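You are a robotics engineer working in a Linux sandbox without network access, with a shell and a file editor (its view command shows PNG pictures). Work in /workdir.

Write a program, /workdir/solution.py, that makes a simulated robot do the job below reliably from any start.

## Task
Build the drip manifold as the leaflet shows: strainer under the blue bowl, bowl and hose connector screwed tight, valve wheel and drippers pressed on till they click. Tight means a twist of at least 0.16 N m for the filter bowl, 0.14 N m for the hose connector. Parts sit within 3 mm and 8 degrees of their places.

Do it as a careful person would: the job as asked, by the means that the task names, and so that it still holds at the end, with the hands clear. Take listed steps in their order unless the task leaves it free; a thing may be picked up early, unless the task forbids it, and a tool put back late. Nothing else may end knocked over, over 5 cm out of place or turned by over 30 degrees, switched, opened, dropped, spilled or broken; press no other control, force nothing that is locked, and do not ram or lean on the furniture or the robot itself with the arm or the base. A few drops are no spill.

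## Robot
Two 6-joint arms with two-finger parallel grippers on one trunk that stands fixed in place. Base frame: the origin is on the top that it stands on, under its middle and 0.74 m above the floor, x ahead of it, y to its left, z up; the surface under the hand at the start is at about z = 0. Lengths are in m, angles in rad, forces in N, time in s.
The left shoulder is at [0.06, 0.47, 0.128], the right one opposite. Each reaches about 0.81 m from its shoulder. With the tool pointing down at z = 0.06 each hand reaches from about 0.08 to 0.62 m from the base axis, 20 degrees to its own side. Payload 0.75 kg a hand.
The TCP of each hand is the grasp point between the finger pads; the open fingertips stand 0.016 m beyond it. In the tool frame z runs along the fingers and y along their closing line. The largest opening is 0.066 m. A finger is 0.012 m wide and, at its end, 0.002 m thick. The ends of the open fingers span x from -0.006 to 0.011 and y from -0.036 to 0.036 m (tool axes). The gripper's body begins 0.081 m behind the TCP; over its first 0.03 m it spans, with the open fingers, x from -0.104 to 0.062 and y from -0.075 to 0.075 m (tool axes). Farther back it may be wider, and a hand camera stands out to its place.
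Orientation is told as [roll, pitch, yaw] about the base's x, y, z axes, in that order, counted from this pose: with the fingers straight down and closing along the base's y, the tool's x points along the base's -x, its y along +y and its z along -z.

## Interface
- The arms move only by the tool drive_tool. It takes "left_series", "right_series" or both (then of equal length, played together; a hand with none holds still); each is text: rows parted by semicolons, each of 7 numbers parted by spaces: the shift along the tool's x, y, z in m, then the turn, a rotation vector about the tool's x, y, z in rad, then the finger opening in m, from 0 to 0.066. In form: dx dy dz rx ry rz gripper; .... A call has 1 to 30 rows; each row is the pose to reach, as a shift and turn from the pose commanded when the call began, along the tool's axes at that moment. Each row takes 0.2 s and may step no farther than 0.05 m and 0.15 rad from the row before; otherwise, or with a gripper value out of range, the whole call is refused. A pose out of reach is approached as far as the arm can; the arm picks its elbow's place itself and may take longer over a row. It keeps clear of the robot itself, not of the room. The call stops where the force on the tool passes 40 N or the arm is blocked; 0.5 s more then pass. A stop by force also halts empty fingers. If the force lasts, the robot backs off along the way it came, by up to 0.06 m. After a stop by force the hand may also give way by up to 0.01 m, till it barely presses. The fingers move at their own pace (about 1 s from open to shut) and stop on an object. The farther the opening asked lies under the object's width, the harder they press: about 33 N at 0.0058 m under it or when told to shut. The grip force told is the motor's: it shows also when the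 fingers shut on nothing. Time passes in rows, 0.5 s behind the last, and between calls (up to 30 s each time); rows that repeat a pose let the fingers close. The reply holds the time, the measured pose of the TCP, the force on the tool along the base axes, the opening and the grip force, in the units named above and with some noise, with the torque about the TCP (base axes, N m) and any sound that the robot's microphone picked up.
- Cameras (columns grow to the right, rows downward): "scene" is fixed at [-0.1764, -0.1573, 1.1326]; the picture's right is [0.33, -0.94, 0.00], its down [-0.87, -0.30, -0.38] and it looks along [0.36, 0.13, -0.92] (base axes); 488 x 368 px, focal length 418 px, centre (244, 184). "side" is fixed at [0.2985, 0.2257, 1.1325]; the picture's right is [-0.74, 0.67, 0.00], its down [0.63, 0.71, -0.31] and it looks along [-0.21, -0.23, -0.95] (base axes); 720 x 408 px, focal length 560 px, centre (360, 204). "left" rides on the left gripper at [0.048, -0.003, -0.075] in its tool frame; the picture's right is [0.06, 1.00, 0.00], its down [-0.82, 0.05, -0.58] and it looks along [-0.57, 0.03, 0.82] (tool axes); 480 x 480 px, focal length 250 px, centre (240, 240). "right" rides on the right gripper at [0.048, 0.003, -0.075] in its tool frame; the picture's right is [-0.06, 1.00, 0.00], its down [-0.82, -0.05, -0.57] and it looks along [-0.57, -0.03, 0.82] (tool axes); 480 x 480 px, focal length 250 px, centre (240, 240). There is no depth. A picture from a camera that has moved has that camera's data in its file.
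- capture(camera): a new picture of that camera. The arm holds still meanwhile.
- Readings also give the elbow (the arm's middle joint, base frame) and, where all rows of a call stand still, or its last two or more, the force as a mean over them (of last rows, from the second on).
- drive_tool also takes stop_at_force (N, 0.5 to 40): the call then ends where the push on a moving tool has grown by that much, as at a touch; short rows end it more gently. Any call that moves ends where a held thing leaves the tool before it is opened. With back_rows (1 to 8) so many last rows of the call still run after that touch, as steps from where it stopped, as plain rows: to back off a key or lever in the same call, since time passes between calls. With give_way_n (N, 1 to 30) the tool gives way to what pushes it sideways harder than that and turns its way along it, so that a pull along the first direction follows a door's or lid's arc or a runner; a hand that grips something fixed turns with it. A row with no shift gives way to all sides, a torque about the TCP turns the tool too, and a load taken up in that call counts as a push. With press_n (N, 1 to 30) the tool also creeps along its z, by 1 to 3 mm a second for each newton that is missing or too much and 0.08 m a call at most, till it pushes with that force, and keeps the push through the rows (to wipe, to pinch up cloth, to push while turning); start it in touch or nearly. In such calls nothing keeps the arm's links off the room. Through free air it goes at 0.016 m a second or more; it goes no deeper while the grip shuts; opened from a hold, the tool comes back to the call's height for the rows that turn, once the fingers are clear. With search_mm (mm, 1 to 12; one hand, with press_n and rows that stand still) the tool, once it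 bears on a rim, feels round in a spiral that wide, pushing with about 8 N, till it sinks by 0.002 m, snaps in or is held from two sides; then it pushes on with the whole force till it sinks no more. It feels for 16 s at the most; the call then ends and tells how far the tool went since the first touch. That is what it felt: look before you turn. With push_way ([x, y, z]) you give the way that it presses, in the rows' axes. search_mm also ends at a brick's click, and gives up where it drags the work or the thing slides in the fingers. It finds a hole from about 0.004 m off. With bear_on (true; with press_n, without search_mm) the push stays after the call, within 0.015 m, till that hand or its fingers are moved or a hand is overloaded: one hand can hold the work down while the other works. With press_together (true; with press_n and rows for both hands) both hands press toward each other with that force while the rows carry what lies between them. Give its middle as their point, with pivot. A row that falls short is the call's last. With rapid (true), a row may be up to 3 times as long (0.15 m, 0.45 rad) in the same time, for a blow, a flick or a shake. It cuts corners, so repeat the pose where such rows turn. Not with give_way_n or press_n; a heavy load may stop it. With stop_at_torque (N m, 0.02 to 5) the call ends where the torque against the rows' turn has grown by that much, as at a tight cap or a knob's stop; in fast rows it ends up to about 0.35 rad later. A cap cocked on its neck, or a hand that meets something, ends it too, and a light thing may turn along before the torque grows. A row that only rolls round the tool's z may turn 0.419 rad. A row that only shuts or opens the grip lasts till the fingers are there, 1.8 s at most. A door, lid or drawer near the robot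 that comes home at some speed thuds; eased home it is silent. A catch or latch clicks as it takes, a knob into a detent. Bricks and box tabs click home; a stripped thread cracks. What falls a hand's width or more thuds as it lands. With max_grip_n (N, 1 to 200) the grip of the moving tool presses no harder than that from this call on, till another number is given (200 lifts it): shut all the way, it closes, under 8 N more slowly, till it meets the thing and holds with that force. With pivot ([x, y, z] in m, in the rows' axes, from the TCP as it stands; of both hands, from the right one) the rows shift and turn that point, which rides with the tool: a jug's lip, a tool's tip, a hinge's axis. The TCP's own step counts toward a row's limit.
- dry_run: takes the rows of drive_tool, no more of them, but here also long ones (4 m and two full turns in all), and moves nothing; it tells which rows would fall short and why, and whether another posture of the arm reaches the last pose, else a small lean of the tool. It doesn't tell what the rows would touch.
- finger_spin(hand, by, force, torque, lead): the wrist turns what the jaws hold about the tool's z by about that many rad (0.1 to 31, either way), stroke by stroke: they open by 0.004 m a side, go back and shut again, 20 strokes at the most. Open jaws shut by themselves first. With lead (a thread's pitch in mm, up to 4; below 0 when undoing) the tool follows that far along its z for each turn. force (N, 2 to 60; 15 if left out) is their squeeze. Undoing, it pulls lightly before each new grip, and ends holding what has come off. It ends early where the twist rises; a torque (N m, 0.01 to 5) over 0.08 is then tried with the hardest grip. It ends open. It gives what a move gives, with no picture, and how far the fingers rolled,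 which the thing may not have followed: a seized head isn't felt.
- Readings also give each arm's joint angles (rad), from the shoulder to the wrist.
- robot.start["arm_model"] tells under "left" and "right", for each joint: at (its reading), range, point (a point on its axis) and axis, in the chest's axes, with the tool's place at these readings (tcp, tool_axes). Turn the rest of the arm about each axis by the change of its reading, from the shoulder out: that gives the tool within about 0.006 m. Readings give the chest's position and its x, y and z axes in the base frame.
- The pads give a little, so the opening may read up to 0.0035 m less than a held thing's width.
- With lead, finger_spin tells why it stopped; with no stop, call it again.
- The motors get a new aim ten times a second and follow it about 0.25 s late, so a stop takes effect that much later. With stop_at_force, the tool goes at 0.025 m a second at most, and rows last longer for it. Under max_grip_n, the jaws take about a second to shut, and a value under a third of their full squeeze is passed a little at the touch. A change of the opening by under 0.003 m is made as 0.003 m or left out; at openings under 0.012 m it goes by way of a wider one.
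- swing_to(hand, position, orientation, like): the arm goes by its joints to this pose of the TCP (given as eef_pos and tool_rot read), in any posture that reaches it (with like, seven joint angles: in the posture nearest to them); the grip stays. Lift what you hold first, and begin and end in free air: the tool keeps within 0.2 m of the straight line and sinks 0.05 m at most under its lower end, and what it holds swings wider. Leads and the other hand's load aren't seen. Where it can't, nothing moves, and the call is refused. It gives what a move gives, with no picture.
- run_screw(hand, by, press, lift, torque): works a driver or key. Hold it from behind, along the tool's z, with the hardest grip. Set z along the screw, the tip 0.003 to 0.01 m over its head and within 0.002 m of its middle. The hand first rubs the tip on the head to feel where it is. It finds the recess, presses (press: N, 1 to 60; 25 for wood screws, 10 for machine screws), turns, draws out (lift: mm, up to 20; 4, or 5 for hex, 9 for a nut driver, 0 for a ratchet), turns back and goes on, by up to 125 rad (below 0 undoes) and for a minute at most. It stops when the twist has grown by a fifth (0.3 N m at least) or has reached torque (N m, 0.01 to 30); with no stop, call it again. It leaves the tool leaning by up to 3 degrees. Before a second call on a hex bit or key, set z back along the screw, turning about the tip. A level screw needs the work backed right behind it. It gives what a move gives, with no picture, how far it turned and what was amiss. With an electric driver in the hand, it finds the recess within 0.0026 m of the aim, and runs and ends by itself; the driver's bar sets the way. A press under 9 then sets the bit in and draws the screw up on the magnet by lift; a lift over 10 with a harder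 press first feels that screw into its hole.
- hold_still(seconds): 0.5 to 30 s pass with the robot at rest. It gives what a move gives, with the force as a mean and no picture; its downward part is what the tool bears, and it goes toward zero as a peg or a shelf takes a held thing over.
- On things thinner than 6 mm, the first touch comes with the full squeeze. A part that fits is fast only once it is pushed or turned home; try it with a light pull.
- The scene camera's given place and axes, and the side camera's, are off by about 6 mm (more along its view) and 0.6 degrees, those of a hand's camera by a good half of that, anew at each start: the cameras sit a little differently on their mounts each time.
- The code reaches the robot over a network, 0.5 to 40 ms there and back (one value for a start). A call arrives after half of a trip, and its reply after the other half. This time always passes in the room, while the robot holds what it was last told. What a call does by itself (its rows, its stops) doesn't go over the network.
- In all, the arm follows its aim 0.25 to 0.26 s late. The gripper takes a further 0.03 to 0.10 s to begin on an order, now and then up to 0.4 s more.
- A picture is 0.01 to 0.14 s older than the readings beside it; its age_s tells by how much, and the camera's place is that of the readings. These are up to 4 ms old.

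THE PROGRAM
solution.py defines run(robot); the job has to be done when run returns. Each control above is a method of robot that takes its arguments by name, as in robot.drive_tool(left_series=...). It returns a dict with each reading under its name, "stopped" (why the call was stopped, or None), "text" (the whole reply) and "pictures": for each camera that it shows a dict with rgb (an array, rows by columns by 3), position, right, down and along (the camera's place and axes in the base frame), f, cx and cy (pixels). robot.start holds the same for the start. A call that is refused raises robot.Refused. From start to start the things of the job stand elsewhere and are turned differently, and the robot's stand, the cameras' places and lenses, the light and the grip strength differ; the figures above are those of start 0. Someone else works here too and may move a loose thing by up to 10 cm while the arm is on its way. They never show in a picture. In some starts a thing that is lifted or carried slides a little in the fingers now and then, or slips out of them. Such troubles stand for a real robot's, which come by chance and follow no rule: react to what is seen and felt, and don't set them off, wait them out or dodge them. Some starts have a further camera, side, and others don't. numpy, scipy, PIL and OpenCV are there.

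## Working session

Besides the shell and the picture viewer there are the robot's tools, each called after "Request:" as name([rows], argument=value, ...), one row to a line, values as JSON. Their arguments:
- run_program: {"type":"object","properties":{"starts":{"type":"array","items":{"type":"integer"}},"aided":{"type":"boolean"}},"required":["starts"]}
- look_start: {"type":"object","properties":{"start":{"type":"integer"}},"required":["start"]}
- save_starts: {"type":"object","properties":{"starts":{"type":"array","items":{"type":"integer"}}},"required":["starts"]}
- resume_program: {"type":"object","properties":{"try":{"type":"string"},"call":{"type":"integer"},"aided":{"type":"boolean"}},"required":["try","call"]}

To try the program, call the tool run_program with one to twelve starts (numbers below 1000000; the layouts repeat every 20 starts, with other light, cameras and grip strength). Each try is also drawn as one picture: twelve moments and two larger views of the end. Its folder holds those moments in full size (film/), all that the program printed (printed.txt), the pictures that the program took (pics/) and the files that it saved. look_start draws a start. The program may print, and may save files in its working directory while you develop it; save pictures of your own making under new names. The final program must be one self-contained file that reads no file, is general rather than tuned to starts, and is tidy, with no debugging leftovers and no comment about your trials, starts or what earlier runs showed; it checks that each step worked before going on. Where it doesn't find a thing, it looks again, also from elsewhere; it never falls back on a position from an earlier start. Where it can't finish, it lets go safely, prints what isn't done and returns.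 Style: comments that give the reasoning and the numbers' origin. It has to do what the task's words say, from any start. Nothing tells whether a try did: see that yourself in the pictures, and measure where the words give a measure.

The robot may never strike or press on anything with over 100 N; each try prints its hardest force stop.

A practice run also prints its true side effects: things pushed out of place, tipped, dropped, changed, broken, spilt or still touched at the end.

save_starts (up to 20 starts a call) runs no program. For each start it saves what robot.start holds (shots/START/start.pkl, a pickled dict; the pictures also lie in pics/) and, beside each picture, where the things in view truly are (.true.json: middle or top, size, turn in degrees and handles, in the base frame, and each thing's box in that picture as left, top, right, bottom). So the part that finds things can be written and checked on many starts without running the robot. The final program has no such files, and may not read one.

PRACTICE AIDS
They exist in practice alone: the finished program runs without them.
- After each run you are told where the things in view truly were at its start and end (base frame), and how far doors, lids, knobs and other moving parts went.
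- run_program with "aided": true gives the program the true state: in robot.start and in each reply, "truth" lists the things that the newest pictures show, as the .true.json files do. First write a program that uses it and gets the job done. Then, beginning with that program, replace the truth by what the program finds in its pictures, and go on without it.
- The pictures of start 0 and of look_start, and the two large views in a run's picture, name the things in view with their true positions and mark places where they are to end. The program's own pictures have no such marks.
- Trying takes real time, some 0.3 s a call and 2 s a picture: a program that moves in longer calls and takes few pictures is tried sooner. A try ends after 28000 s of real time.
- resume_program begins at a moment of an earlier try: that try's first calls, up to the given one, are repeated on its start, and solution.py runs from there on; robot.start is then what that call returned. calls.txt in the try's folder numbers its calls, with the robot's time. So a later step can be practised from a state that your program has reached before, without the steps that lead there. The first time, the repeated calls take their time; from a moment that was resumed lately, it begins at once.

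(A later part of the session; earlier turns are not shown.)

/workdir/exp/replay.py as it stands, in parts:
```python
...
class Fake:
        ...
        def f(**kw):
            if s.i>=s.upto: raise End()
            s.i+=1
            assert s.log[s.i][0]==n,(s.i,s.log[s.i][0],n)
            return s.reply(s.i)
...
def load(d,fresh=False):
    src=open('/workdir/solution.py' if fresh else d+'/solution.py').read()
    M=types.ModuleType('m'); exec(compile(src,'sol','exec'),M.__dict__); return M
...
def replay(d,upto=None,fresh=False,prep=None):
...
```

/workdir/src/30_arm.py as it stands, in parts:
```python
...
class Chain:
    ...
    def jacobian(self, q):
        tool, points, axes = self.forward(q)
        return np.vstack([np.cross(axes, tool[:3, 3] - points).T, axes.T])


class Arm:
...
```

```bash
cd /workdir && cat src/50_job.py src/55_fitting.py
```

```text
# ----------------------------------------------------------------------------------------------
# Handling: looking round, and taking, carrying and leaving parts.
# ----------------------------------------------------------------------------------------------

class Handling:
    def __init__(self, robot):
        self.world = World(robot)
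        self.plan = Planner(self.world)
        self.searched = {}  # for each part, how many places it has been looked for from

    # ------------------------------------------------------------------ moving

    def go(self, arm, pose, above=0.0):
        goal = arm.joints_for(pose)
        if goal is None:
            raise Setback("the place is out of reach")
        for leg in self.plan.route(arm, raised(arm, goal, pose[2, 3] + above)):
            arm.follow(leg)

    def park(self, arm):
        parking = self.plan.parking(arm)
        if np.linalg.norm(arm.pose[:3, 3] - parking[:3, 3]) > 0.04:
            self.go(arm, parking)

    def travel(self, arm, pose, above=0.0):
        self.park(self.world.other(arm))
        self.go(arm, pose, above)

    def rise(self, arm, by):
        arm.glide(arm.pose_at(raised(arm, arm.q, arm.pose[2, 3] + by)))

    # ------------------------------------------------------------------ looking round

    def lookouts(self, near):
        """All (arm, pose) to look from, two for each arm in turn, the arm nearer to a place first."""
        arms = sorted(self.world.arms, key=lambda arm: arm.reach(near))
        places = [(rank // 2, arm, pose) for arm in arms for rank, pose in enumerate(self.plan.lookouts(arm, near[0]))]
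        return [place[1:] for place in sorted(places, key=lambda place: place[0])]

    def look_from(self, arm, pose):
        arm.opening = FULLY_OPEN
        self.travel(arm, pose)
        view = self.world.look(arm)
        self.world.see_leaflet(view)
        return view

    def survey(self):
        world = self.world
        large, views = [*world.fixtures, world.leaflet], []

        def unsure():  # a thing in plain view scores 0.75 or more
            return [body for body in large if world.scores.get(body, 0) < 0.7]

        for view in world.fixed_views():
            world.find_large(view, large)
            views.append(view)
        for arm in world.arms:  # above the leaflet's top, wherever that stands
            self.rise(arm, max(0.31 - arm.pose[2, 3], 0.01))
        for arm in world.arms:
            self.park(arm)
        for view in world.fixed_views() if unsure() else ():
            world.find_large(view, unsure())
            views.append(view)
        for count, (arm, pose) in enumerate(self.lookouts(np.array([0.16, 0, 0]))):
            if not unsure() or count >= 4 and all(body.pose is not None for body in world.fixtures):
                break
            self.travel(arm, pose)
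            world.find_large(world.hand_view(arm), unsure())
        if any(body.pose is None for body in world.fixtures):
            raise Setback("the manifold or the board of parts is not to be seen")
        views += [self.look_from(*self.lookouts(fixture.position)[0]) for fixture in world.fixtures]
        world.wide_views = [(view, shows_stuff(view, "bench")) for view in views]
        world.review_parts(views[-1])

    def search(self, part):
        """Looks from ever other places till a part is found; the fixed cameras come last."""
        world = self.world
        places = self.lookouts(world.board.position if part.last_seen is None else part.last_seen)
        for _ in places:
            self.searched[part] = count = self.searched.get(part, part.last_seen is None) + 1
            arm, pose = places[(count - 1) % len(places)]
            world.review_parts(self.look_from(arm, pose))
            if part.pose is not None:
                return
        self.park(arm)
        for view in world.fixed_views():
            world.review_parts(view)
        if part.pose is None:
            raise Setback("it is not to be seen")

    # ------------------------------------------------------------------ taking and leaving

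    def sight(self, arm, part):
        """Finds a part's exact place from close by."""
        world = self.world
        if part.state == "started":
            world.loosen(world.manifold, 0.0015)  # it is not fixed, and gives a little to the work
        view = world.look(arm)
        if not (world.see_seated if part.state == "started" else world.see_resting)(view, part).accepted:
            part.lose()
            world.review_parts(view)
            raise Setback("it is not where it was")
        return view

    def take(self, arm, part, pose):
        """Comes down over a part, looking from two heights, and grips it."""
        in_hand = inverse(pose) @ part.pose
        arm.opening = approach_opening(part)
        self.travel(arm, pose, part.clear_height)
        self.world.review_parts(self.sight(arm, part), but=part)
        pose = part.pose @ inverse(in_hand)
        if Clearance(self.world, arm, [part], arm.opening).of_hand(shifted(pose, 0.01 * UP)) < 0:
            raise Setback("another thing is in the fingers' way")
        arm.glide(shifted(pose, 0.005 * UP))
        self.sight(arm, part)
        pose = part.pose @ inverse(in_hand)
        arm.hover(pose, PINCH, 0.004, 0.001)
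        arm.settle(PINCH, placed(pose, PINCH)[2])
        self.grip(arm, part)

    def grip(self, arm, part):
        """The strainer's thin mesh gets a light grip; the others need all of it for twist and push."""
        arm.jaws(0, max_grip_n=12 if part.fit == "stand" else 200)
        if not self.holds(arm, part):
            arm.jaws(approach_opening(part))
            raise Setback("the fingers have not got it")
        self.world.bodies()
        # The pads have brought it to their middle, and into line with them.
        seen = inverse(arm.pose) @ part.pose
        middle, axis = placed(seen, part.grip_height * UP) * (1, 0, 1), unit(seen[:3, 2] * (1, 0, 1))
        axes = turn((0, np.arctan2(axis[0], axis[2]), 0))
        part.in_hand = part.gripped = frame(middle - part.grip_height * axis, axes)
        arm.held, part.on_manifold = part, None
        if part.state == "loose":
            part.state, part.fast = "held", False

    def holds(self, arm, part):
        """The opening may read 3.5 mm less than a held thing's width."""
        return -0.005 < arm.width - part.grip_width < 0.004

    def release(self, arm):
        part = arm.held
        self.world.bodies()
        if part.state == "held":
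            part.state = "loose"
        else:
            part.on_manifold = inverse(self.world.manifold.pose) @ part.pose
        arm.held = None
        arm.jaws(release_opening(part))

    def see_held(self, arm):
        """Finds how the part sits in the fingers now, since it may have slid; False if that isn't seen."""
        view = self.world.look(arm)
        if not self.holds(arm, arm.held):
            raise Setback("it has slipped out of the fingers")
        return self.world.see_held(view, arm).accepted

    def upright_at(self, arm, position):
        """The pose, nearest to the present one, in which the held part stands upright at a position."""
        part = arm.held
        self.world.bodies()
        return frame(position, turn(np.cross(part.axis, UP)) @ part.pose[:3, :3]) @ inverse(part.in_hand)

    def put_down(self, arm, part):
        """Leaves a held part on a free place, for the other hand or for a better grip."""
        rest, pose = self.plan.relay(arm, part, part.in_hand)
        self.travel(arm, pose, 0.03)
        self.see_held(arm)
        pose = self.upright_at(arm, rest[:3, 3]) if rest[2, 2] > 0.8 else pose
        arm.glide(shifted(pose, 0.003 * UP))
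        arm.glide(shifted(arm.pose, (pose[2, 3] - arm.pose[2, 3] - 0.001) * UP), push=3)
        self.release(arm)
        part.pose = frame(np.r_[part.position[:2], rest[2, 3]], np.eye(3) if rest[2, 2] > 0.8 else part.pose[:3, :3])
        self.rise(arm, part.clear_height)
        self.sight(arm, part)


# ----------------------------------------------------------------------------------------------
# The job. Each part goes from loose to held, started and home; after a setback the hands draw
# back, and the next step is chosen by the state that the part is then found in.
# ----------------------------------------------------------------------------------------------

class Job(Handling):
    OVER_ALL = 0.145  # the bowl's top, at 0.131 m, is the highest thing on the manifold
    MOST_STEPS = 40  # for one part; it takes 4 to 7 when all goes well
    FREE_TURNS = 2.3  # are run in whole strokes; both threads take three turns
    PITCH = 0.0024 / (2 * np.pi)  # between the bowl's 3 mm and the connector's 1.8 mm a turn
    # A dripper finds its barb from 1.2 mm off. After two misses these places round the seat are tried (tool axes).
    AIMS = MM * np.array([(0, 0), (0, 0), (1.2, 0), (-1.2, 0), (2.2, 0), (-2.2, 0), (0, 1), (0, -1)])

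    def off_seat(self, part):
        """How far a part is beside its place and above it, and how much it leans."""
        self.world.bodies()
        shift = part.position - self.plan.seat(part)[:3, 3]
        return np.linalg.norm(shift[:2]), shift[2], np.linalg.norm(part.axis[:2]) + (part.axis[2] < 0)

    def centred(self, part):
        beside, _, lean = self.off_seat(part)
        return beside < 0.0025 and lean < 0.12

    def fitting_pose(self, arm, part):
        """The hand's pose for the held part's place; None if it takes the other hand or a new grip."""
        pads = placed(inverse(part.in_hand), PINCH)[2]
        firm = max(part.grip_height - 0.015, 0.004) < pads < part.body_height + 0.001
        if arm in self.plan.fitters(part) and firm and slant(part.in_hand) < MOST_SLANT[part.fit] + 0.08:
            best = self.plan.placing(arm, part, part.in_hand, self.plan.seat(part))

    # ------------------------------------------------------------------ onto the seat

    def target(self, arm, part):
        aside = arm.pose[:3, :2] @ self.AIMS[part.misses % len(self.AIMS)]
        return self.plan.seat(part)[:3, 3] + aside * (1, 1, 0)

    def start(self, arm, part, pose):
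        """Sets a held part onto its seat, looking first from above all that may have been moved."""
        planned = self.plan.seat(part)
        self.travel(arm, pose, self.OVER_ALL - part.seat[2])
        if not self.see_held(arm):
            return self.put_down(arm, part)
        moved = np.linalg.norm(twist_to(planned, self.plan.seat(part))[:3])
        if moved > 0.01 or self.fitting_pose(arm, part) is None:
            return
        pose = self.upright_at(arm, self.target(arm, part))
        arm.glide(arm.pose_at(raised(arm, arm.joints_for(pose, arm.q), pose[2, 3] + part.depth + 0.012)))
        for attempt in range(6):
            if not self.see_held(arm):
                raise Setback("it is not to be seen between the fingers")
            foot = part.in_hand[:3, 3]
            pose = self.upright_at(arm, self.target(arm, part) + (part.depth - 0.001) * UP)
            landed = arm.lowered(arm.q, foot, part.rim - 0.001)
            miss = np.linalg.norm((placed(arm.pose_at(landed), foot) - placed(pose, foot))[:2])
            if attempt and miss < 0.0005 + 0.0001 * attempt:
                break
            arm.hover(pose, foot, 0.005, 0.0004)
        part.state = "started"
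        part.starts += 1
        arm.follow(arm.swing(arm.q, arm.lowered(arm.q, foot, part.rim - 0.003)), push=0)

    def take_off(self, part, why):
        """Has a part that has not gone onto its seat lifted, to start it anew."""
        part.state, part.fast = "held", False
        part.misses += 1
        raise Setback(why)

    def missed(self, arm, part):
        """A part that bears on top of its seat tells its true height, and so what the camera can't:
        how far along the line of sight it sits in the fingers."""
        error = np.clip(self.off_seat(part)[1] - part.depth, -0.004, 0.004)
        sight = unit(part.in_hand[:3, 3] - arm.mount[:3, 3])
        part.in_hand = part.gripped = shifted(part.in_hand, -error * sight / (arm.pose[2, :3] @ sight))
        self.take_off(part, "it has missed its seat")

    def stand(self, arm, part):
        """The strainer is only lowered into the filter head, with little more than the joints' friction."""
        for push in (3, 6):
            arm.glide(shifted(arm.pose, -self.off_seat(part)[1] * UP), 0.003, push=push)
            if self.off_seat(part)[1] < 0.0015:
                break
        if self.off_seat(part)[1] > part.depth / 2:
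            self.missed(arm, part)
        return True

    # ------------------------------------------------------------------ push fits

    def push_home(self, arm, pose, most, gentle_over=np.inf):
        """Pushes the hand toward a pose, ever harder while it sticks, till a snap is heard, the force
        reads most (N), or it is 3 mm past the pose. While it is more than gentle_over above the pose,
        15 N are enough: the most that friction alone reads. Returns whether it snapped."""
        snaps, push = arm.snaps, 3
        while arm.snaps == snaps and push < 45 and arm.pose[2, 3] > pose[2, 3] - 0.003:
            height = arm.pose[2, 3]
            try:
                arm.glide(shifted(pose, (height - 0.001 - pose[2, 3]) * UP), push=push)
            except Setback:  # the robot's own limit of 40 N
                break
            if arm.force[2] > (15 if arm.pose[2, 3] > pose[2, 3] + gentle_over else most):
                break
            push += 3 * (arm.pose[2, 3] > height - 0.001)
        arm.glide(arm.pose, push=0)
        return arm.snaps > snaps

    def press(self, arm, part):
        """From about 25 N on, a part slides between the pads; if that is too little, press_down follows.
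        It is only let go where it is far enough on not to fall off."""
        if self.push_home(arm, self.upright_at(arm, self.target(arm, part)), 22, part.depth - 0.001):
            return True
        self.see_held(arm)
        if self.off_seat(part)[1] > 0.55 * part.depth:
            self.missed(arm, part)
        if not self.centred(part):
            self.take_off(part, "it has gone down beside its seat")
        return False

    def press_down(self, arm, part):
        """Presses with the fingertips on the part's top, 10 mm apart to leave a nozzle free."""
        axes = tool_axes(heading(arm.pose[:3, 1]) - np.pi / 2)
        proud = self.off_seat(part)[1]
        pose = frame(placed(self.plan.seat(part), (part.body_height + proud) * UP) - axes @ TIPS, axes)
        arm.jaws(0.01)
        arm.hover(pose, TIPS, part.height - part.body_height + 0.004)
        arm.hover(pose, TIPS, 0.003)
        arm.follow(arm.swing(arm.q, arm.lowered(arm.q, TIPS, placed(pose, TIPS)[2])), push=0)
        part.fast = self.push_home(arm, shifted(pose, -max(proud, 0) * UP), 36)
        self.rise(arm, 0.025)

    # ------------------------------------------------------------------ threads

    def screw(self, arm, part):
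        """Strokes of the wrist, with a new grip for each."""
        arm.glide(shifted(arm.pose, -0.003 * UP), push=4)
        back, forth = self.plan.stroke(arm, part)
        if forth - back < 0.3:
            raise Setback("there is no room to turn it")
        yaw, angle = heading(arm.pose[:3, 1]) - np.pi / 2, forth
        first_height, first_turned = self.off_seat(part)[1], part.turned
        while not self.tighten(arm, part, angle):
            turned = part.turned - first_turned
            if turned > 4 * np.pi and self.off_seat(part)[1] > max(first_height - 0.001, 0.005):
                self.take_off(part, "its thread has not taken")
            if turned > 10 * np.pi:
                raise Setback("it does not come tight")
            self.release(arm)
            for _ in range(3):
                arm.glide(self.plan.grip_pose(part, tool_axes(yaw - back), 0))
                self.sight(arm, part)
                if np.linalg.norm(placed(arm.pose, PINCH) - placed(part.pose, part.grip_height * UP)) < 0.0025:
                    break
            self.grip(arm, part)
            angle = forth - back
        return True

    def tighten(self, arm, part, angle):
        """One stroke, in steps after each of which the twist is read. Returns whether the part is tight.

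        The seal takes up some 0.45 N m a rad over the last half rad, and then comes a hard stop. So steps
        of 0.25 rad can't pass it unfelt, and those of 0.05 rad end it gently. What is read beyond the drag
        of the free thread has to be 0.05 N m more than the task asks: five times its scatter."""
        gripped, centre, twists = arm.pose, part.position, part.twists
        done, step = 0, max(0.1, self.FREE_TURNS * 2 * np.pi - part.turned)
        while done < angle - 0.01:
            step = min(step, angle - done)
            rows = np.r_[np.linspace(0, step, int(step / 0.11) + 2)[1:], step]
            level = shifted(gripped, (arm.pose[2, 3] - gripped[2, 3] - 0.0001) * UP)
            part.turned += step
            arm.trace([shifted(spun(level, centre, done + more), -self.PITCH * more * UP) for more in rows], push=4,
                      **(dict(stop_at_torque=0.25) if step > 0.3 else {}))
            done += step
            drag = np.clip(np.median(twists[:15]), 0.02, 0.12) if len(twists) > 5 else 0.06
            twists.append(arm.mean_twist() if arm.twist > drag + 0.06 else arm.twist)
            step = 0.05 if max(twists[-2:]) > drag + 0.06 else 0.25
            # A weak grip may slip before that; turning on would only walk the part out of the pads.
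            slips = max(twists[-6:]) > max(twists[-3:]) and max(twists[-6:]) > drag + part.tight
            if twists[-1] > drag + part.tight + 0.05 or slips:
                return True
        return False

    # ------------------------------------------------------------------ the order of things

    def inspect(self, part):
        """Looks at a part that has been left on its seat, and goes on with it if it is not home."""
        arm = min(self.plan.fitters(part), key=lambda arm: np.linalg.norm(arm.pose[:3, 3] - part.position))
        grip = self.plan.grip(arm, part, 0)
        if grip is None:
            raise Setback("no hand can get at it")
        arm.opening = approach_opening(part)
        self.travel(arm, grip[1], part.clear_height)
        self.sight(arm, part)
        # Heights are seen to 1.5 mm; a part that has missed its seat stands 6 mm too high, or more.
        if part.fast and self.centred(part) and self.off_seat(part)[1] < 0.004:
            part.state = "home"
        elif part.fit == "press" and self.centred(part):
            self.press_down(arm, part)
        else:
            part.fast = False
            self.take(arm, part, grip[1])
            if part.fit != "screw":
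                self.take_off(part, "it does not sit right")

    def advance(self, part):
        """The one step that brings a part nearer to its place."""
        arm = next((arm for arm in self.world.arms if arm.held is part), None)
        self.world.bodies()
        if part.pose is None:
            self.search(part)
        elif part.state == "loose":
            arm, pose = self.plan.fetch(part)
            if pose is None:
                part.lose()  # another look may place it, or what is in the way, better
                raise Setback("no hand can get at it")
            self.take(arm, part, pose)
            self.rise(arm, 0.03)
        elif part.state == "held":
            pose = self.fitting_pose(arm, part)
            self.put_down(arm, part) if pose is None else self.start(arm, part, pose)
        elif arm:
            part.fast = dict(stand=self.stand, screw=self.screw, press=self.press)[part.fit](arm, part)
            self.release(arm)
            self.rise(arm, part.clear_height)
        else:
            self.inspect(part)

    def recover(self):
        """After a setback: finds out what the hands still hold, and lifts them off the work."""
        for arm in self.world.arms:
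            part = arm.held
            if part:
                arm.jaws(0)
                if part.state == "started":
                    self.release(arm)
                elif not self.holds(arm, part):
                    self.release(arm)
                    part.lose()
            if arm.pose[2, 3] < 0.17:
                self.rise(arm, 0.04)

    def fit(self, part):
        trouble = "it would not go home"
        for _ in range(self.MOST_STEPS):
            try:
                self.advance(part)
            except Setback as setback:
                trouble = setback
                with contextlib.suppress(Setback):
                    self.recover()
            if part.state == "home":
                return
        raise Setback(f"{part.name}: {trouble}")

    def check_all(self):
        """A last look at all that can be seen; a part that has left its place counts as lost."""
        world = self.world
        arm, pose = self.lookouts(world.manifold.position)[0]
        self.travel(arm, pose)
        view = world.look(arm)
        for part in world.parts[1:]:
            share = colour_share(view, part, world.bodies(but=[part]))
            if view.located and share is not None and share < 0.2:
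                part.state = "started"

    def build(self):
        self.survey()
        world = self.world
        # The drippers are one step. Those nearest to the fetching arm's foot are hard to get at, so they
        # come last, when their neighbours are gone.
        supplier = min(world.arms, key=lambda arm: arm.reach(world.board.position))
        drippers = sorted(world.parts[4:], key=lambda part: 0 if part.pose is None else -supplier.reach(part.position))
        for part in world.parts[:4] + drippers:
            self.fit(part)
        self.check_all()
        for part in world.parts:
            if part.state != "home":
                self.fit(part)

    def withdraw(self):
        """Leaves what is still held where it can't fall, and takes the hands away."""
        for arm in self.world.arms:
            if arm.held:
                with contextlib.suppress(Setback):
                    self.put_down(arm, arm.held)
        for arm in sorted(self.world.arms, key=lambda arm: arm.pose[2, 3]):
            with contextlib.suppress(Setback):
                self.park(arm)


def run(robot):
    job = Job(robot)
    try:
        job.build()
    except Setback as setback:
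        print(f"Stopped: {setback}.")
    job.withdraw()
    undone = [part.name for part in job.world.parts if part.state != "home"]
    print("Not done: " + ", ".join(undone) + "." if undone else "The manifold is built.")
```

```bash
cd /workdir && cat exp/dbg.py exp/e8.py exp/replay.py exp/mkset.py exp/snaps.py sub.py mont.py; ls runs; du -sh runs data; df -h . | tail -1
```

```text
# ======== experiment helpers
import pickle, time, traceback, sys
np.set_printoptions(suppress=True, linewidth=200, precision=1)
class Logged:
    def __init__(s, r):
        s._r = r; s.start = r.start; s.Refused = r.Refused; s.log = [('start', {}, r.start)]; s.truth = r.start.get('truth')
    def __getattr__(s, n):
        def f(**kw):
            o = getattr(s._r, n)(**kw)
            s.log.append((n, kw, {**o, 'pictures': {c: {k: v for k, v in p.items() if k != 'rgb'} for c, p in (o.get('pictures') or {}).items()}}))
            if o.get('truth'): s.truth = o['truth']
            e = extra(o)
            if e and n != 'capture': say('   !!', e)
            return o
        return f
    def save(s): pickle.dump(s.log, open('log.pkl', 'wb'))
LOG = []; ROB = [None]
def say(*a):
    r = ROB[0]; LOG.append(f"{len(r.log)-1 if r else 0:4d} " + ' '.join(str(x) for x in a))
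NPIC = [0]
def draw(view, fits, name, k=2):
    im = cv2.resize(((view.rgb / 255.) ** .7 * 255).astype(np.uint8), None, fx=k, fy=k, interpolation=cv2.INTER_CUBIC)
    m = cv2.resize(view.hidden, None, fx=k, fy=k, interpolation=cv2.INTER_NEAREST)
    cv2.drawContours(im, cv2.findContours(m, cv2.RETR_LIST, cv2.CHAIN_APPROX_SIMPLE)[0], -1, (255, 255, 0), 1)
    for f in fits:
        for p, g in zip(view.pixels(f.edges.points), f.good):
            cv2.circle(im, tuple(((p + 0.5) * k * 16 - 8).astype(int)), 16, (0, 255, 0) if g else (255, 0, 0), -1, cv2.LINE_AA, 4)
    cv2.imwrite(f'{name}.jpg', im[..., ::-1])
def tell(name):
    r = ROB[0]
    return [(t['centre'], t['tilt'], t['yaw'], t['foot_top_z']) for t in (r.truth or []) if t['name'] == name]
def extra(o):
    return ' | '.join(l for l in o['text'].split('\n') if l and not l.startswith(('left_', 'right_', 'clock', 'chest', 'left joints', 'right joints', 'stops so far')))
def inhand(T):
    return f'foot {T[:3, 3] * 1000} axis {np.degrees(T[:2, 2])}'
def hook(cls, name, after=None, before=None):
    if not hasattr(cls, name): return
    old = getattr(cls, name)
    def new(self, *a, **k):
        if before: before(self, *a, **k)
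        r = old(self, *a, **k)
        if after: after(self, r, *a, **k)
        return r
    setattr(cls, name, new)
W = [None]
def onman(p):
    return inverse(W[0].manifold.pose @ frame(p.seat)) @ p.pose
LASTFIT = [None]
def install_hooks():
    hook(Fit, '__init__', lambda f, r, *a, **k: LASTFIT.__setitem__(0, f))
    def looked(w, v, arm):
        import gc; gc.collect(); v.fit = LASTFIT[0]
        W[0] = w; v.tag = f'd{len(ROB[0].log)-1:04d}'; v.fits = [v.fit]; draw(v, v.fits, v.tag)
        say(f' look {arm.side[0]} loc={int(v.located)}', [(v.fit.matches(i)[0], round(float(v.fit.matches(i)[1]), 2)) for i in (0, 1)], 'bias', arm.bias[:3] * 1000, 'man', w.manifold.position[:2] * 1000, f'{np.degrees(heading(w.manifold.pose[:3,0])):.1f}', f"t={arm.reply['clock']:.0f}")
    hook(World, 'look', looked)
    def fitted(kind):
        def f(w, fit, view, p, *a):
            if isinstance(p, Arm): p = p.held
            if DEPTH[0]: return
            if hasattr(view, 'tag'): view.fits.append(fit); draw(view, view.fits, view.tag)
            c, s = fit.matches()
            say(f'  {kind} {p.colour} ok={int(fit.accepted)} {c} {s:.2f}', inhand(p.in_hand) + ' | seat ' + inhand(onman(p)) if kind == 'held' else inhand(onman(p)) if kind == 'seated' else inhand(p.pose), tell(p.name) if ROB[0].truth and kind != 'resting' else '')
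        return f
    hook(World, 'see_held', fitted('held')); hook(World, 'see_seated', fitted('seated')); hook(World, 'see_resting', fitted('resting'))
    DEPTH = [0]
    def down(*a, **k): DEPTH[0] += 1
    def found(w, r, view, p): DEPTH[0] -= 1; say('  find', p.colour, None if p.pose is None else f'{inhand(p.pose)} up {p.axis[2]:.2f}')
    hook(World, 'find_part', found, down)
    def reviewed(w, r, view, **k): DEPTH[0] -= 1
    hook(World, 'review_parts', reviewed, down)
    hook(Job, 'advance', None, lambda j, p: say(f'== {p.name} {p.state}'))
    hook(Job, 'recover', None, lambda j: say('  ** SETBACK', sys.exc_info()[1]))
    hook(Arm, 'mean_twist', lambda a, r: say(f'  mean twist {r:.3f}'))
    hook(Planner, 'stroke', lambda p, r, *a: say('  stroke', np.round(r, 2).tolist()))
    hook(World, 'find_large', lambda w, r, v, bs: say('  large', {b.name: round(float(s), 2) for b, s in w.scores.items()}))
    hook(Handling, 'grip', lambda j, r, a, p: say('  gripped', inhand(p.in_hand)))
    hook(World, 'see_leaflet', lambda w, r, v: say('  leaflet', w.leaflet.pose is not None and (w.leaflet.position * 1000, round(np.degrees(heading(w.leaflet.pose[:3, 0])), 1)), w.leaflet_doubt))
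    hook(Arm, 'hover', lambda a, r, *x: say(f'  hover {r*1000:.2f}'))
    hook(Arm, 'jaws', lambda a, r, o, **k: say(f"  jaws {o*1000:.0f} -> {a.width*1000:.1f} {r[a.side+'_gripper_force']}"))
    def followed(a, r, path, push=None, **k):
        if push is not None:
            s = ''
            if a.held: a.held.pose = a.pose @ a.held.in_hand; s = inhand(onman(a.held)) if a.held.state != 'held' or np.linalg.norm(onman(a.held)[:2, 3]) < 0.02 else inhand(a.held.pose)
            say(f'  push {push:.0f} {s} F {a.force} tw {a.twist:.2f} roll {a.q[5]:.3f} lag {(a.aim-a.q)[5]*1000:.0f} w {a.width*1000:.1f}')
    hook(Arm, 'follow', followed)
    hook(Handling, 'go', lambda j, r, a, pose, above=0: say(f'  go {a.side[0]} {a.pose[:3,3]*1000} yaw {np.degrees(heading(a.pose[:3,1]))-90:.0f} lean {np.degrees(np.arcsin(a.pose[2,0])):.0f}'))
def debug_run(robot, body):
    r = ROB[0] = Logged(robot); install_hooks(); t0 = time.time()
    try: body(r)
    except Exception: say(traceback.format_exc()); print(traceback.format_exc()[-600:])
    finally:
        r.save(); open('log.txt', 'w').write('\n'.join(LOG) + '\n'); print('calls', len(r.log), 'real', round(time.time() - t0), 'setbacks', sum('SETBACK' in l for l in LOG))
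plain_run = run
def run(robot): debug_run(robot, plain_run)
import sys,os,pickle,types,glob,cv2
class End(BaseException): pass
class Fake:
    class Refused(Exception): pass
    def __init__(s,d,upto=None):
        s.log=pickle.load(open(d+'/log.pkl','rb')); s.start=s.log[0][2]; s.i=0; s.upto=upto or len(s.log)-1; s.d=d
        files=[f for f in sorted(glob.glob(d+'/pics/*.png')) if not os.path.basename(f).startswith('000_')]
        s.files=dict(zip([i for i,l in enumerate(s.log) if l[0]=='capture'],files))
    def reply(s,i):
        m,k,o=s.log[i]
        if m=='capture':
            import gc; gc.collect(); c=k['camera']; assert s.files[i].endswith(c+'.png')
            o={**o,'pictures':{c:{**o['pictures'][c],'rgb':cv2.imread(s.files[i])[...,::-1].copy()}}}
        return o
    def __getattr__(s,n):
        def f(**kw):
            if s.i>=s.upto: raise End()
            s.i+=1
            assert s.log[s.i][0]==n,(s.i,s.log[s.i][0],n)
            return s.reply(s.i)
        return f
def load(d,fresh=False):
    src=open('/workdir/solution.py' if fresh else d+'/solution.py').read()
    M=types.ModuleType('m'); exec(compile(src,'sol','exec'),M.__dict__); return M
def folder(d): return '/workdir/runs/'+[x for x in sorted(os.listdir('/workdir/runs')) if x.startswith(d) or x.endswith('start'+d)][-1]
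def replay(d,upto=None,fresh=False,prep=None):
    d=folder(d)
    M=load(d,fresh); r=Fake(d,upto)
    if prep: prep(M,r)
    j=M.Job(r)
    try: j.build()
    except End: pass
    except M.Setback as e: print('setback',e)
    return M,j,r
# stores, for each look of a run, the picture's file, its pose and the world as known, plus the truth
import sys; sys.path.insert(0,'/workdir/exp')
from replay import *
import numpy as np, time, shutil
os.makedirs('/workdir/data',exist_ok=True)
for s in sys.argv[1:]:
    rec=[]
    def prep(M,r):
        old=M.World.look
        def look(w,a):
            v=old(w,a); w.bodies(); o=r.log[r.i][2]
            f=f'/workdir/data/{s}_{r.i:04d}.png'; shutil.copy(r.files[r.i],f)
            rec.append(dict(run=s,i=r.i,file=f,pic=o['pictures'][a.side],pose=v.pose,located=v.located,tool=a.pose,width=a.width,side=a.side,mount=a.mount,
               large=[b.pose for b in (w.manifold,w.board,w.leaflet)],parts=[(p.state,p.pose,p.in_hand,p.gripped,a.held is p) for p in w.parts],truth=o.get('truth')))
            return v
        M.World.look=look
    try: replay(s,prep=prep)
    except AssertionError as e: print('diverged',e)
    print(s,len(rec)); pickle.dump(rec,open(f'/workdir/data/{s}.pkl','wb'))
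import re,glob,sys,numpy as np
def v(s): return np.array([float(x) for x in s.split()])
np.set_printoptions(suppress=True,linewidth=200,formatter={'float':lambda x:f'{x:5.1f}'})
for f in sorted(glob.glob(f'runs/{sys.argv[1]}*/log.txt')):
    for l in open(f):
        if ' go ' in l: yaw=float(re.search(r'yaw (\S+)',l).group(1))
        if ' look ' in l: my=float(re.search(r'man \[.*?\] (\S+)',l).group(1)); loc=l.split('loc=')[1][0]
        if 'gripped' in l: g=v(re.search(r'foot \[(.*?)\]',l).group(1)); gl=loc
        if '  held ' in l: h=v(re.search(r'foot \[(.*?)\]',l).group(1)); col=l.split()[2]; sh=l.split()[5]; n=0; worst=0
        if ' push ' in l and 'foot' in l:
            n+=1; e=v(re.search(r'foot \[(.*?)\]',l).group(1)); F=v(re.search(r'F \[(.*?)\]',l).group(1))
            if e[2]>4.5: worst=max(worst,F[2])
            if 'snap' in last:
                a=np.radians(yaw+180-my); ex=e[0]*np.cos(a)+e[1]*np.sin(a); ey=e[0]*np.sin(a)-e[1]*np.cos(a)
                true=h+np.array([-ex,-ey,e[2]])
                print(f[-11:-8],f'{col:6s}',gl,'gripped',g[[0,2]],'held',h,sh,'err gripped',(g-true),'err held',(h-true),'n',n,'Ftop',worst,'F',F[2])
        last=l
def sub(f,a,b):
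    f='/workdir/src/'+f if '/' not in f else f
    s=open(f).read(); assert s.count(a)==1,(f,a,s.count(a)); open(f,'w').write(s.replace(a,b))
def between(f,a,b,new):
    f='/workdir/src/'+f if '/' not in f else f
    s=open(f).read(); i=s.index(a); j=s.index(b,i+1) if b else len(s); open(f,'w').write(s[:i]+new+s[j:])
import sys,cv2,numpy as np
# usage: mont.py out cols scale files...
out,cols,sc=sys.argv[1],int(sys.argv[2]),float(sys.argv[3])
ims=[]
for f in sys.argv[4:]:
    im=cv2.imread(f); im=cv2.resize(im,None,fx=sc,fy=sc,interpolation=cv2.INTER_CUBIC if sc>1 else cv2.INTER_AREA)
    cv2.putText(im,f.split('/')[-1][:-4],(5,15),0,0.5,(0,255,255),1); ims.append(im)
H=max(i.shape[0] for i in ims);W=max(i.shape[1] for i in ims)
rows=-(-len(ims)//cols)
g=np.zeros((rows*H,cols*W,3),np.uint8)
for k,i in enumerate(ims): g[k//cols*H:k//cols*H+i.shape[0],k%cols*W:k%cols*W+i.shape[1]]=i
cv2.imwrite(out,g)
002_start37
003_start0
004_start0
005_start0
006_start0
007_start0
007_start23
008_start0
009_start0
010_start0
011_start0
012_start0
013_start0
014_start0
014_start21
014_start50
015_start102
015_start103
015_start104
015_start105
015_start106
015_start107
015_start108
015_start109
015_start111
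015_start112
770M	runs
291M	data
/dev/vda        252G  2.9G   79G   4% /
```

```bash
cd /workdir && for s in 102 103 104 105 106 107 108 109 111 112; do echo "--- $s"; awk '/== strainer held/{c++} /== filter bowl/{exit} {print}' runs/015_start$s/log.txt | grep -E "gripped|held yellow|push|seated|jaws 0" | sed -e 's/\[(\[.*//' | awk '/push 0/{p=1} {a[NR]=$0} p&&!d{for(i=NR-2;i<NR;i++)print a[i]; d=1} p{print; n++} n>=4{exit}' | cut -c1-150; done
```

```text
--- 102
  25   held yellow ok=1 89 0.98 foot [-5.9  0.1 55.5] axis [ 8.4 -0. ] | seat foot [ 2.5  0.7 25.8] axis [-0.4  0.1] 
  30   held yellow ok=1 89 0.98 foot [-5.9  0.1 55.5] axis [ 8.4 -0.1] | seat foot [ 0.4 -0.  14.6] axis [-0.5 -0.1] 
  31   push 0 foot [ 1.1 -1.5 12.7] axis [-0.7  0.2] F [-0.7  2.2  0.6] tw 0.01 roll -1.983 lag -1 w 21.0
  32   push 3 foot [1.7 3.6 4.2] axis [-1.1 -0. ] F [ 4.9 -7.7 12.3] tw -0.02 roll -1.979 lag 2 w 21.0
  33   push 6 foot [2.1 6.2 2.1] axis [-1.4 -0. ] F [ 3.1 -4.5 10.7] tw -0.02 roll -1.979 lag 3 w 21.0
  37   seated yellow ok=0 6 0.09 foot [0.  0.  2.1] axis [0. 0.] 
--- 103
  36   held yellow ok=1 105 1.00 foot [-5.5  0.1 54.5] axis [ 8.1 -0.2] | seat foot [ 1.9  0.2 18.7] axis [-1.2 -0.2] 
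  39   held yellow ok=1 105 1.00 foot [-5.6  0.1 54.5] axis [ 8.1 -0.1] | seat foot [ 0.4 -0.3 17.2] axis [-0.5 -0.1] 
  40   push 0 foot [2.  0.  9.5] axis [-0.1 -0.1] F [-0.8  8.2 -0.4] tw -0.00 roll -1.709 lag 3 w 21.0
  41   push 3 foot [3.1 2.1 5.9] axis [-0.5 -0.3] F [-0.3 -0.1 16.4] tw -0.02 roll -1.710 lag 10 w 21.0
  42   push 6 foot [2.5 4.3 1.7] axis [-0.4 -0.7] F [ 0.9 -0.7 17.5] tw -0.02 roll -1.709 lag 8 w 21.3
  46   seated yellow ok=1 79 0.94 foot [-0.1 -0.   0.5] axis [-0.4 -0.2] 
--- 104
  54   held yellow ok=1 118 0.98 foot [-0.2 -0.  55.6] axis [-0.4  0.1] | seat foot [-1.4 -0.2 13.5] axis [ 0.7 -0.1] 
  59   held yellow ok=1 117 0.96 foot [-0.2 -0.  55.6] axis [-0.4  0.1] | seat foot [-0.6  0.2 15.2] axis [ 0.6 -0.2] 
  60   push 0 foot [-1.6  0.1 11.5] axis [ 0.4 -0.1] F [-1.6 -4.6 -1.2] tw -0.03 roll 0.073 lag -4 w 21.0
  61   push 3 foot [-3.5  0.5  4.7] axis [ 1.1 -0.2] F [ 1.5  1.4 12.3] tw -0.02 roll 0.073 lag -3 w 21.0
  62   push 6 foot [-4.4  0.7  4.4] axis [ 1.3 -0.2] F [-1.2  0.4 13.4] tw -0.03 roll 0.073 lag -4 w 21.0
  66   seated yellow ok=0 6 0.09 foot [0.  0.  4.4] axis [0. 0.] 
--- 105
  25   held yellow ok=1 101 0.98 foot [-5.4  0.3 53.2] axis [ 8.6 -0. ] | seat foot [ 2.3 -0.6 22.2] axis [-0.1  0.1] 
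  28   held yellow ok=1 104 0.97 foot [-5.4  0.3 53.2] axis [ 8.5 -0. ] | seat foot [ 0.7  0.2 16.1] axis [-0.5 -0.1] 
  29   push 0 foot [ 0.7  1.1 12.1] axis [-0.6 -0.3] F [-0.4 -0.1  2.3] tw 0.02 roll -1.953 lag 5 w 21.0
  30   push 3 foot [ 0.2  0.9 -1.2] axis [-0.6 -0.6] F [-0.5 -3.4  3.8] tw 0.00 roll -1.942 lag 1 w 21.0
  34   seated yellow ok=1 97 0.82 foot [-0.1  0.  -0.6] axis [-0.2  0.2] 
--- 106
  24   held yellow ok=1 90 0.99 foot [-5.1 -0.1 56.4] axis [ 8.2 -0.1] | seat foot [ 0.7 -1.2 21.6] axis [ 0.6 -0.2] 
  31   held yellow ok=1 91 1.00 foot [-5.1 -0.1 56.4] axis [ 8.2 -0. ] | seat foot [ 0.5 -0.3 16.9] axis [-0.6  0.1] 
  32   push 0 foot [-1.1 -1.1 10.2] axis [0.2 0.3] F [-0.1  3.3  0.2] tw -0.04 roll 1.410 lag -0 w 20.9
  33   push 3 foot [-0.8 -0.8  0.4] axis [0.1 0.3] F [ 1.3 -2.6  2.1] tw 0.00 roll 1.407 lag -2 w 20.9
  37   seated yellow ok=1 82 0.86 foot [-0.2 -0.1 -0.4] axis [-0.4 -0.5] 
--- 107
  24   held yellow ok=1 94 0.98 foot [-6.5  0.1 54.2] axis [ 8.7 -0. ] | seat foot [ 3.   0.3 27.4] axis [-0.1  0. ] 
  34   held yellow ok=1 94 0.98 foot [-6.5  0.  54.1] axis [8.7 0. ] | seat foot [ 0.8  0.  18.3] axis [-0.6 -0.2] 
  35   push 0 foot [ 0.3 -2.  10.7] axis [0.2 0.4] F [-0.6  6.5 -1.7] tw -0.01 roll 1.897 lag 6 w 21.1
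  36   push 3 foot [ 1.2 -2.   5.9] axis [-0.   0.7] F [ 1.5 -1.   8.6] tw 0.00 roll 1.898 lag -4 w 20.8
  37   push 6 foot [ 1.1 -1.2  2.3] axis [-0.1  0.6] F [ 2.8 -3.5 13.8] tw -0.02 roll 1.897 lag 0 w 21.1
  41   seated yellow ok=0 1 0.01 foot [0.  0.  2.3] axis [0. 0.] 
--- 108
  47   held yellow ok=1 138 0.99 foot [ 6.9 -0.1 54.3] axis [-8.5 -0. ] | seat foot [ 0.7  0.8 27.4] axis [0.2 0.2] 
  49   held yellow ok=1 137 0.97 foot [ 6.9 -0.  54.2] axis [-8.6 -0. ] | seat foot [-0.7  0.  16.3] axis [ 0.7 -0.2] 
  50   push 0 foot [-0.  -0.1  8.1] axis [-0.4 -0.1] F [0.7 0.5 2.6] tw -0.01 roll 0.032 lag -2 w 20.9
  51   push 3 foot [ 0.3 -0.4 -0.9] axis [-0.5 -0. ] F [ 0.5 -0.7  8.9] tw -0.01 roll 0.033 lag -2 w 20.9
  55   seated yellow ok=1 72 0.92 foot [ 0.  -0.  -1.1] axis [ 0.4 -0.5] 
--- 109
  45   held yellow ok=1 114 0.96 foot [ 1.1  0.  52.1] axis [-0.8 -0.1] | seat foot [-0.6 -1.  25. ] axis [-0.1  0.1] 
  52   held yellow ok=1 107 0.91 foot [ 1.1 -0.  52.3] axis [-0.8 -0. ] | seat foot [-0.1 -0.2 13.9] axis [ 0.5 -0. ] 
  53   push 0 foot [-1.5  0.2 10.2] axis [0.2 0.1] F [-0.9 -5.3 -2.1] tw 0.01 roll 0.052 lag 5 w 20.9
  54   push 3 foot [-1.9  0.5  1.1] axis [0.3 0. ] F [-0.1 -0.2  1.8] tw 0.02 roll 0.052 lag 3 w 20.9
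  58   seated yellow ok=1 66 0.76 foot [ 0.  -0.  -0.6] axis [ 0.5 -0.5] 
--- 111
  44   held yellow ok=1 123 1.00 foot [-3.1  0.2 52.9] axis [ 0.9 -0.2] | seat foot [-0.5 -0.3 28.5] axis [ 0.4 -0.3] 
  48   held yellow ok=1 118 0.98 foot [-3.1  0.2 52.9] axis [ 0.9 -0.2] | seat foot [-0.2  0.5 14.6] axis [ 0.3 -0.5] 
  49   push 0 foot [0.1 0.5 9.1] axis [-0.3 -0.2] F [-0.8  0.4  1.4] tw 0.01 roll -0.070 lag -8 w 21.0
  50   push 3 foot [ 0.6 -0.  -1.2] axis [-0.2 -0.1] F [0.4 1.6 4.6] tw 0.01 roll -0.070 lag -7 w 21.0
  54   seated yellow ok=1 82 0.96 foot [ 0.1 -0.1 -0.9] axis [ 0.6 -0.5] 
--- 112
  63   held yellow ok=1 122 0.99 foot [-0.3 -0.  53.6] axis [0.1 0. ] | seat foot [ 2.9  0.5 26.9] axis [ 0.1 -0.1] 
  74   held yellow ok=1 122 0.99 foot [-0.2  0.  53.5] axis [ 0.1 -0. ] | seat foot [-0.4 -0.3 15.7] axis [ 0.9 -0.1] 
  75   push 0 foot [-0.8 -0.3 10.7] axis [ 0.5 -0.1] F [-0.1 -0.5  2.8] tw 0.02 roll -0.061 lag -3 w 21.0
  76   push 3 foot [-1.   0.  -0.3] axis [ 0.3 -0.2] F [-0.6  0.   2.5] tw -0.05 roll -0.061 lag -4 w 21.0
  80   seated yellow ok=1 91 0.85 foot [-0.   0.  -0.8] axis [-0.5  0.1] 
```

```bash
cd /workdir && export OMP_NUM_THREADS=1 OPENBLAS_NUM_THREADS=1 && cat > exp/jlog.py <<'E'
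# records aims and joints of each drive call of a run
import sys; sys.path.insert(0,'/workdir/exp')
from replay import *
import numpy as np, traceback
for s in sys.argv[1:]:
    rec=[]
    def prep(M,r):
        old=M.Arm.send
        def send(a,aims,**k):
            q0,a0=a.q.copy(),a.aim.copy()
            o=old(a,aims,**k)
            st=[f.name for f in traceback.extract_stack()]
            rec.append(dict(i=r.i,side=a.side,q0=q0,a0=a0,q=a.q.copy(),aims=np.array(aims),stack=st[st.index('build'):-1],F=a.force,held=a.held and a.held.name,J=a.chain.jacobian(a.q)))
            return o
        M.Arm.send=send
    try: replay(s,prep=prep)
    except AssertionError as e: print('diverged',e)
    pickle.dump(rec,open(f'/workdir/data/j{s}.pkl','wb'))
E
(timeout 560 python3 exp/jlog.py 102 103 104 105 106 &) ; timeout 560 python3 exp/jlog.py 107 108 109 111 112; sleep 20; ls data/j*
```

```text
setback strainer: it is not where it was
setback strainer: it is not where it was
setback strainer: it is not where it was
data/j102.pkl
data/j103.pkl
data/j104.pkl
data/j105.pkl
data/j106.pkl
data/j107.pkl
data/j108.pkl
data/j109.pkl
data/j111.pkl
data/j112.pkl
```

```bash
cd /workdir && cat > exp/j3.py <<'E'
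import pickle,numpy as np,sys
np.set_printoptions(suppress=True,linewidth=200,formatter={'float':lambda x:f'{x:5.1f}'})
for s in sys.argv[1:]:
    rec=pickle.load(open(f'data/j{s}.pkl','rb'))
    k=[i for i,r in enumerate(rec) if r['stack'][-2:]==['start','follow']][0]
    print('---',s)
    for r in rec[k-3:k+3]:
        print(r['i'],r['stack'][-2][:6].ljust(6),len(r['aims']),'daim',(r['aims'][-1]-r['a0'])*1000,'dq',(r['q']-r['q0'])*1000,'lag',(r['aims'][-1]-r['q'])*1000)
E
python3 exp/j3.py 102 103 104 106 107 109
```

```text
--- 102
27 hover  2 daim [  0.0 -12.8  10.8   0.0  -8.5   0.0] dq [  0.5 -11.2  12.8   0.0  -9.7   1.8] lag [  4.3 -54.3   6.6  -4.4  -7.3   2.6]
28 hover  2 daim [  0.0  -0.0   0.0   3.1  -0.7   0.0] dq [  0.0   0.0   0.0   0.0   0.0   0.0] lag [  4.3 -54.3   6.6  -1.3  -8.0   2.6]
29 hover  2 daim [  0.0  -0.0   0.0   3.1  -0.7   0.0] dq [  1.3  -0.5   0.4   0.2  -0.2   1.6] lag [  3.0 -53.8   6.3   1.6  -8.5   1.0]
31 start  3 daim [  0.0  46.0   0.0   0.0   0.0   0.0] dq [ -0.1   1.0   4.3   6.6  -6.3   1.5] lag [  3.1  -8.8   2.0  -5.0  -2.2  -0.5]
32 trace  8 daim [ -0.1  -1.4  44.6   6.7 -45.7   6.5] dq [ -8.0  -0.1  29.0  -3.1 -37.6   3.8] lag [ 11.0 -10.1  17.6   4.7 -10.3   2.2]
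33 trace  4 daim [ -8.0   3.3   7.4  -2.0 -10.5   0.5] dq [ -5.1   0.2   6.9   0.6 -11.7  -0.1] lag [  8.0  -7.1  18.1   2.1  -9.2   2.8]
--- 103
35 hover  2 daim [  0.0  -0.0   0.0   7.8  -1.4   0.0] dq [  0.0   0.3  -0.2   6.9  -6.2  -0.1] lag [  2.8 -43.7 -15.1  -3.8   4.0   0.1]
37 hover  2 daim [  0.0  42.2  -3.9   0.0  13.3  -2.1] dq [  1.0   4.5  -4.1   0.5  16.1  -0.4] lag [  1.8  -6.0 -14.8  -4.3   1.2  -1.6]
38 hover  2 daim [  0.0   0.0   0.0  -2.2 -12.3   0.0] dq [ -0.4   1.4  -2.0  -0.1  -4.7  -3.8] lag [  2.2  -7.4 -12.8  -6.4  -6.4   2.2]
40 start  3 daim [  0.0  15.9   0.0   0.0   0.0   0.0] dq [ -0.1  17.0  -3.4  -0.1  -5.9  -0.4] lag [  2.4  -8.4  -9.4  -6.3  -0.5   2.7]
41 trace  6 daim [  0.0   8.7  36.2  -0.0 -35.1   6.9] dq [ -2.0  -2.0  16.1  -3.4 -22.5  -0.8] lag [  4.4   2.3  10.8  -2.9 -13.1  10.4]
42 trace  4 daim [ -2.0   2.3   8.7  -2.9 -10.6  -2.4] dq [ -1.0   0.4  14.1  -7.1 -13.9   0.5] lag [  3.3   4.2   5.4   1.2  -9.9   7.5]
--- 104
56 hover  2 daim [  0.0   0.0   0.0  -1.2  -8.5   0.0] dq [  0.2   1.6  -0.3  -3.7  -4.3  -0.4] lag [ -1.0  -8.0  -1.1  -1.3  -3.9  -4.1]
57 hover  2 daim [  0.0 -35.0 -12.6   2.8  10.1   0.0] dq [  0.0  -2.3  -0.8   0.0   4.4  -0.0] lag [ -1.1 -40.7 -12.8   1.4   1.9  -4.1]
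58 hover  2 daim [  0.0  -0.0   0.0   2.0  -7.4   0.0] dq [ -0.4  -0.8  -2.8   1.7   0.5  -0.4] lag [ -0.7 -40.0 -10.0   1.7  -6.0  -3.7]
60 start  3 daim [  0.0  44.4   0.0   0.0   0.0   0.0] dq [ -0.0   8.4   0.2   1.7  -5.6   0.3] lag [ -0.7  -4.0 -10.2   0.0  -0.3  -4.0]
61 trace  7 daim [  0.2   7.4  38.5   1.8 -40.5   0.1] dq [ -0.6   1.8  20.8   1.8 -34.1  -0.4] lag [  0.1   1.7   7.5   0.0  -6.8  -3.4]
62 trace  4 daim [ -0.8   0.9   8.5   1.8 -13.1  -0.4] dq [  0.0   0.0   1.1   0.3  -5.0  -0.0] lag [ -0.6   2.6  14.9   1.4 -14.8  -3.8]
--- 106
28 hover  2 daim [  0.0   0.0   0.0   4.0  -9.6   0.0] dq [  0.8   2.0 -14.2   0.2   0.7   1.4] lag [  2.1  -8.9 -13.0   3.7  -1.0   1.6]
29 hover  2 daim [  0.0   0.0  19.1   0.0   0.0  -5.8] dq [ -0.1   0.6   8.1   2.5  -2.2  -6.2] lag [  2.2  -9.6  -2.0   1.2   1.2   2.0]
30 hover  2 daim [  0.0   0.0   0.0  -0.2   7.5   0.0] dq [  0.5   0.1  -0.3  -0.1   3.0   1.8] lag [  1.7  -9.6  -1.7   1.1   5.7   0.3]
32 start  3 daim [  0.0  15.4   0.0   0.0   0.0   0.0] dq [  0.1  10.9   3.9   2.5   0.5   0.3] lag [  1.6  -5.1  -5.6  -1.4   5.2  -0.0]
33 trace  7 daim [  0.3   3.3  36.4   2.0 -36.3  -4.7] dq [ -0.4   1.7  30.0   0.5 -33.4  -3.0] lag [  2.3  -3.5   0.8   0.0   2.3  -1.6]
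34 releas 1 daim [  0.0   0.0   0.0   0.0   0.0   0.0] dq [  0.1   5.6  -0.2   3.6   0.9   0.0] lag [  2.2  -9.1   1.0  -3.6   1.3  -1.7]
--- 107
31 hover  2 daim [  0.0   0.0   0.0   2.1   1.2   0.0] dq [  0.0   0.0   0.0   0.0   0.0   0.0] lag [  3.1  -6.3 -10.0   0.2   1.1   6.9]
32 hover  2 daim [  0.0   0.0   0.0   2.1   1.2   0.0] dq [  0.0   0.1   0.1  -0.0  -0.1  -0.0] lag [  3.1  -6.4 -10.0   2.4   2.4   6.9]
33 hover  2 daim [  0.0   0.0   0.0   2.1   1.2   0.0] dq [  1.0  -0.2   0.4  -0.4  -0.4   1.5] lag [  2.1  -6.2 -10.5   4.9   3.9   5.4]
35 start  3 daim [  0.0  17.6   0.0   0.0   0.0   0.0] dq [  0.5  14.6   0.2   6.6   0.6  -0.1] lag [  1.6  -3.1 -10.7  -1.8   3.3   5.5]
36 trace  7 daim [  0.6   4.5  44.2   6.7 -38.0  -8.3] dq [ -2.3  -0.0  16.9   5.8 -20.8   0.9] lag [  4.5   1.3  16.7  -0.8 -13.8  -3.6]
37 trace  4 daim [ -2.3   4.3   5.6   5.2  -5.2   3.1] dq [ -1.5  -0.4  12.7   0.1 -13.3  -0.8] lag [  3.7   6.0   9.6   4.3  -5.7   0.3]
--- 109
49 hover  2 daim [  0.0   0.0   0.0  -2.5  -8.3   0.0] dq [  0.2   0.6  -1.5  -7.1  -0.8   2.2] lag [ -1.1  -7.0 -13.4   1.4  -2.1  -1.7]
50 hover  2 daim [  0.0   0.0   0.0   4.2  -0.8   0.0] dq [  0.1  -0.5   0.4   6.5   0.2  -2.4] lag [ -1.2  -6.6 -13.8  -1.0  -3.0   0.7]
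51 hover  2 daim [  0.0   0.0   0.0  -2.6  -1.3   0.0] dq [ -1.7  -0.2   0.1   0.5  -0.6  -2.4] lag [  0.5  -6.3 -13.9  -4.0  -3.8   3.1]
53 start  3 daim [  0.0  12.5   0.0   0.0   0.0   0.0] dq [ -0.7  12.2  -3.9   0.7  -3.2  -1.5] lag [  1.2  -6.0 -10.1  -4.7  -0.5   4.6]
54 trace  7 daim [ -0.6  13.7  30.3   0.7 -35.3  -1.5] dq [ -0.4   8.9  19.9  -0.2 -30.5  -0.3] lag [  1.0  -1.2   0.3  -3.8  -5.4   3.4]
55 releas 1 daim [  0.0   0.0   0.0   0.0   0.0   0.0] dq [  0.1   0.3  -0.1   0.0  -0.8   0.0] lag [  0.9  -1.5   0.4  -3.8  -4.6   3.4]
```

```bash
cd /workdir && python3 -c "import matplotlib" ; cat > exp/j4.py <<'E'
import pickle,numpy as np,sys,glob,cv2
R=[r for f in glob.glob('data/j1*.pkl') for r in pickle.load(open(f,'rb')) if r['stack'][-2] in('hover','settle') ]
print(len(R))
im=np.full((800,1200,3),255,np.uint8)
for j in range(6):
    ox,oy=j%3*400+200,j//3*400+200
    k=10 if j!=1 else 3
    for t in range(-20,21,5):
        cv2.line(im,(ox+t*10,oy-190),(ox+t*10,oy+190),(230,230,230) if t else (150,150,150)); cv2.line(im,(ox-190,oy+t*10),(ox+190,oy+t*10),(230,230,230) if t else (150,150,150))
    cv2.putText(im,str(j),(ox-190,oy-170),0,0.7,(0,0,0))
    for r in R:
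        x=(r['aims'][-1]-r['q0'])[j]*1000; y=(r['q']-r['q0'])[j]*1000
        big=np.abs(r['aims'][-1]-r['a0'])[:3].max()>0.002
        if abs(x*k)<195 and abs(y*k)<195: cv2.circle(im,(int(ox+x*k),int(oy-y*k)),1,(0,0,255) if big else (255,0,0),-1)
cv2.imwrite('view/a.png',im)
E
python3 exp/j4.py
```

```text
861Traceback (most recent call last):
  File "<string>", line 1, in <module>
    import matplotlib
ModuleNotFoundError: No module named 'matplotlib'
```

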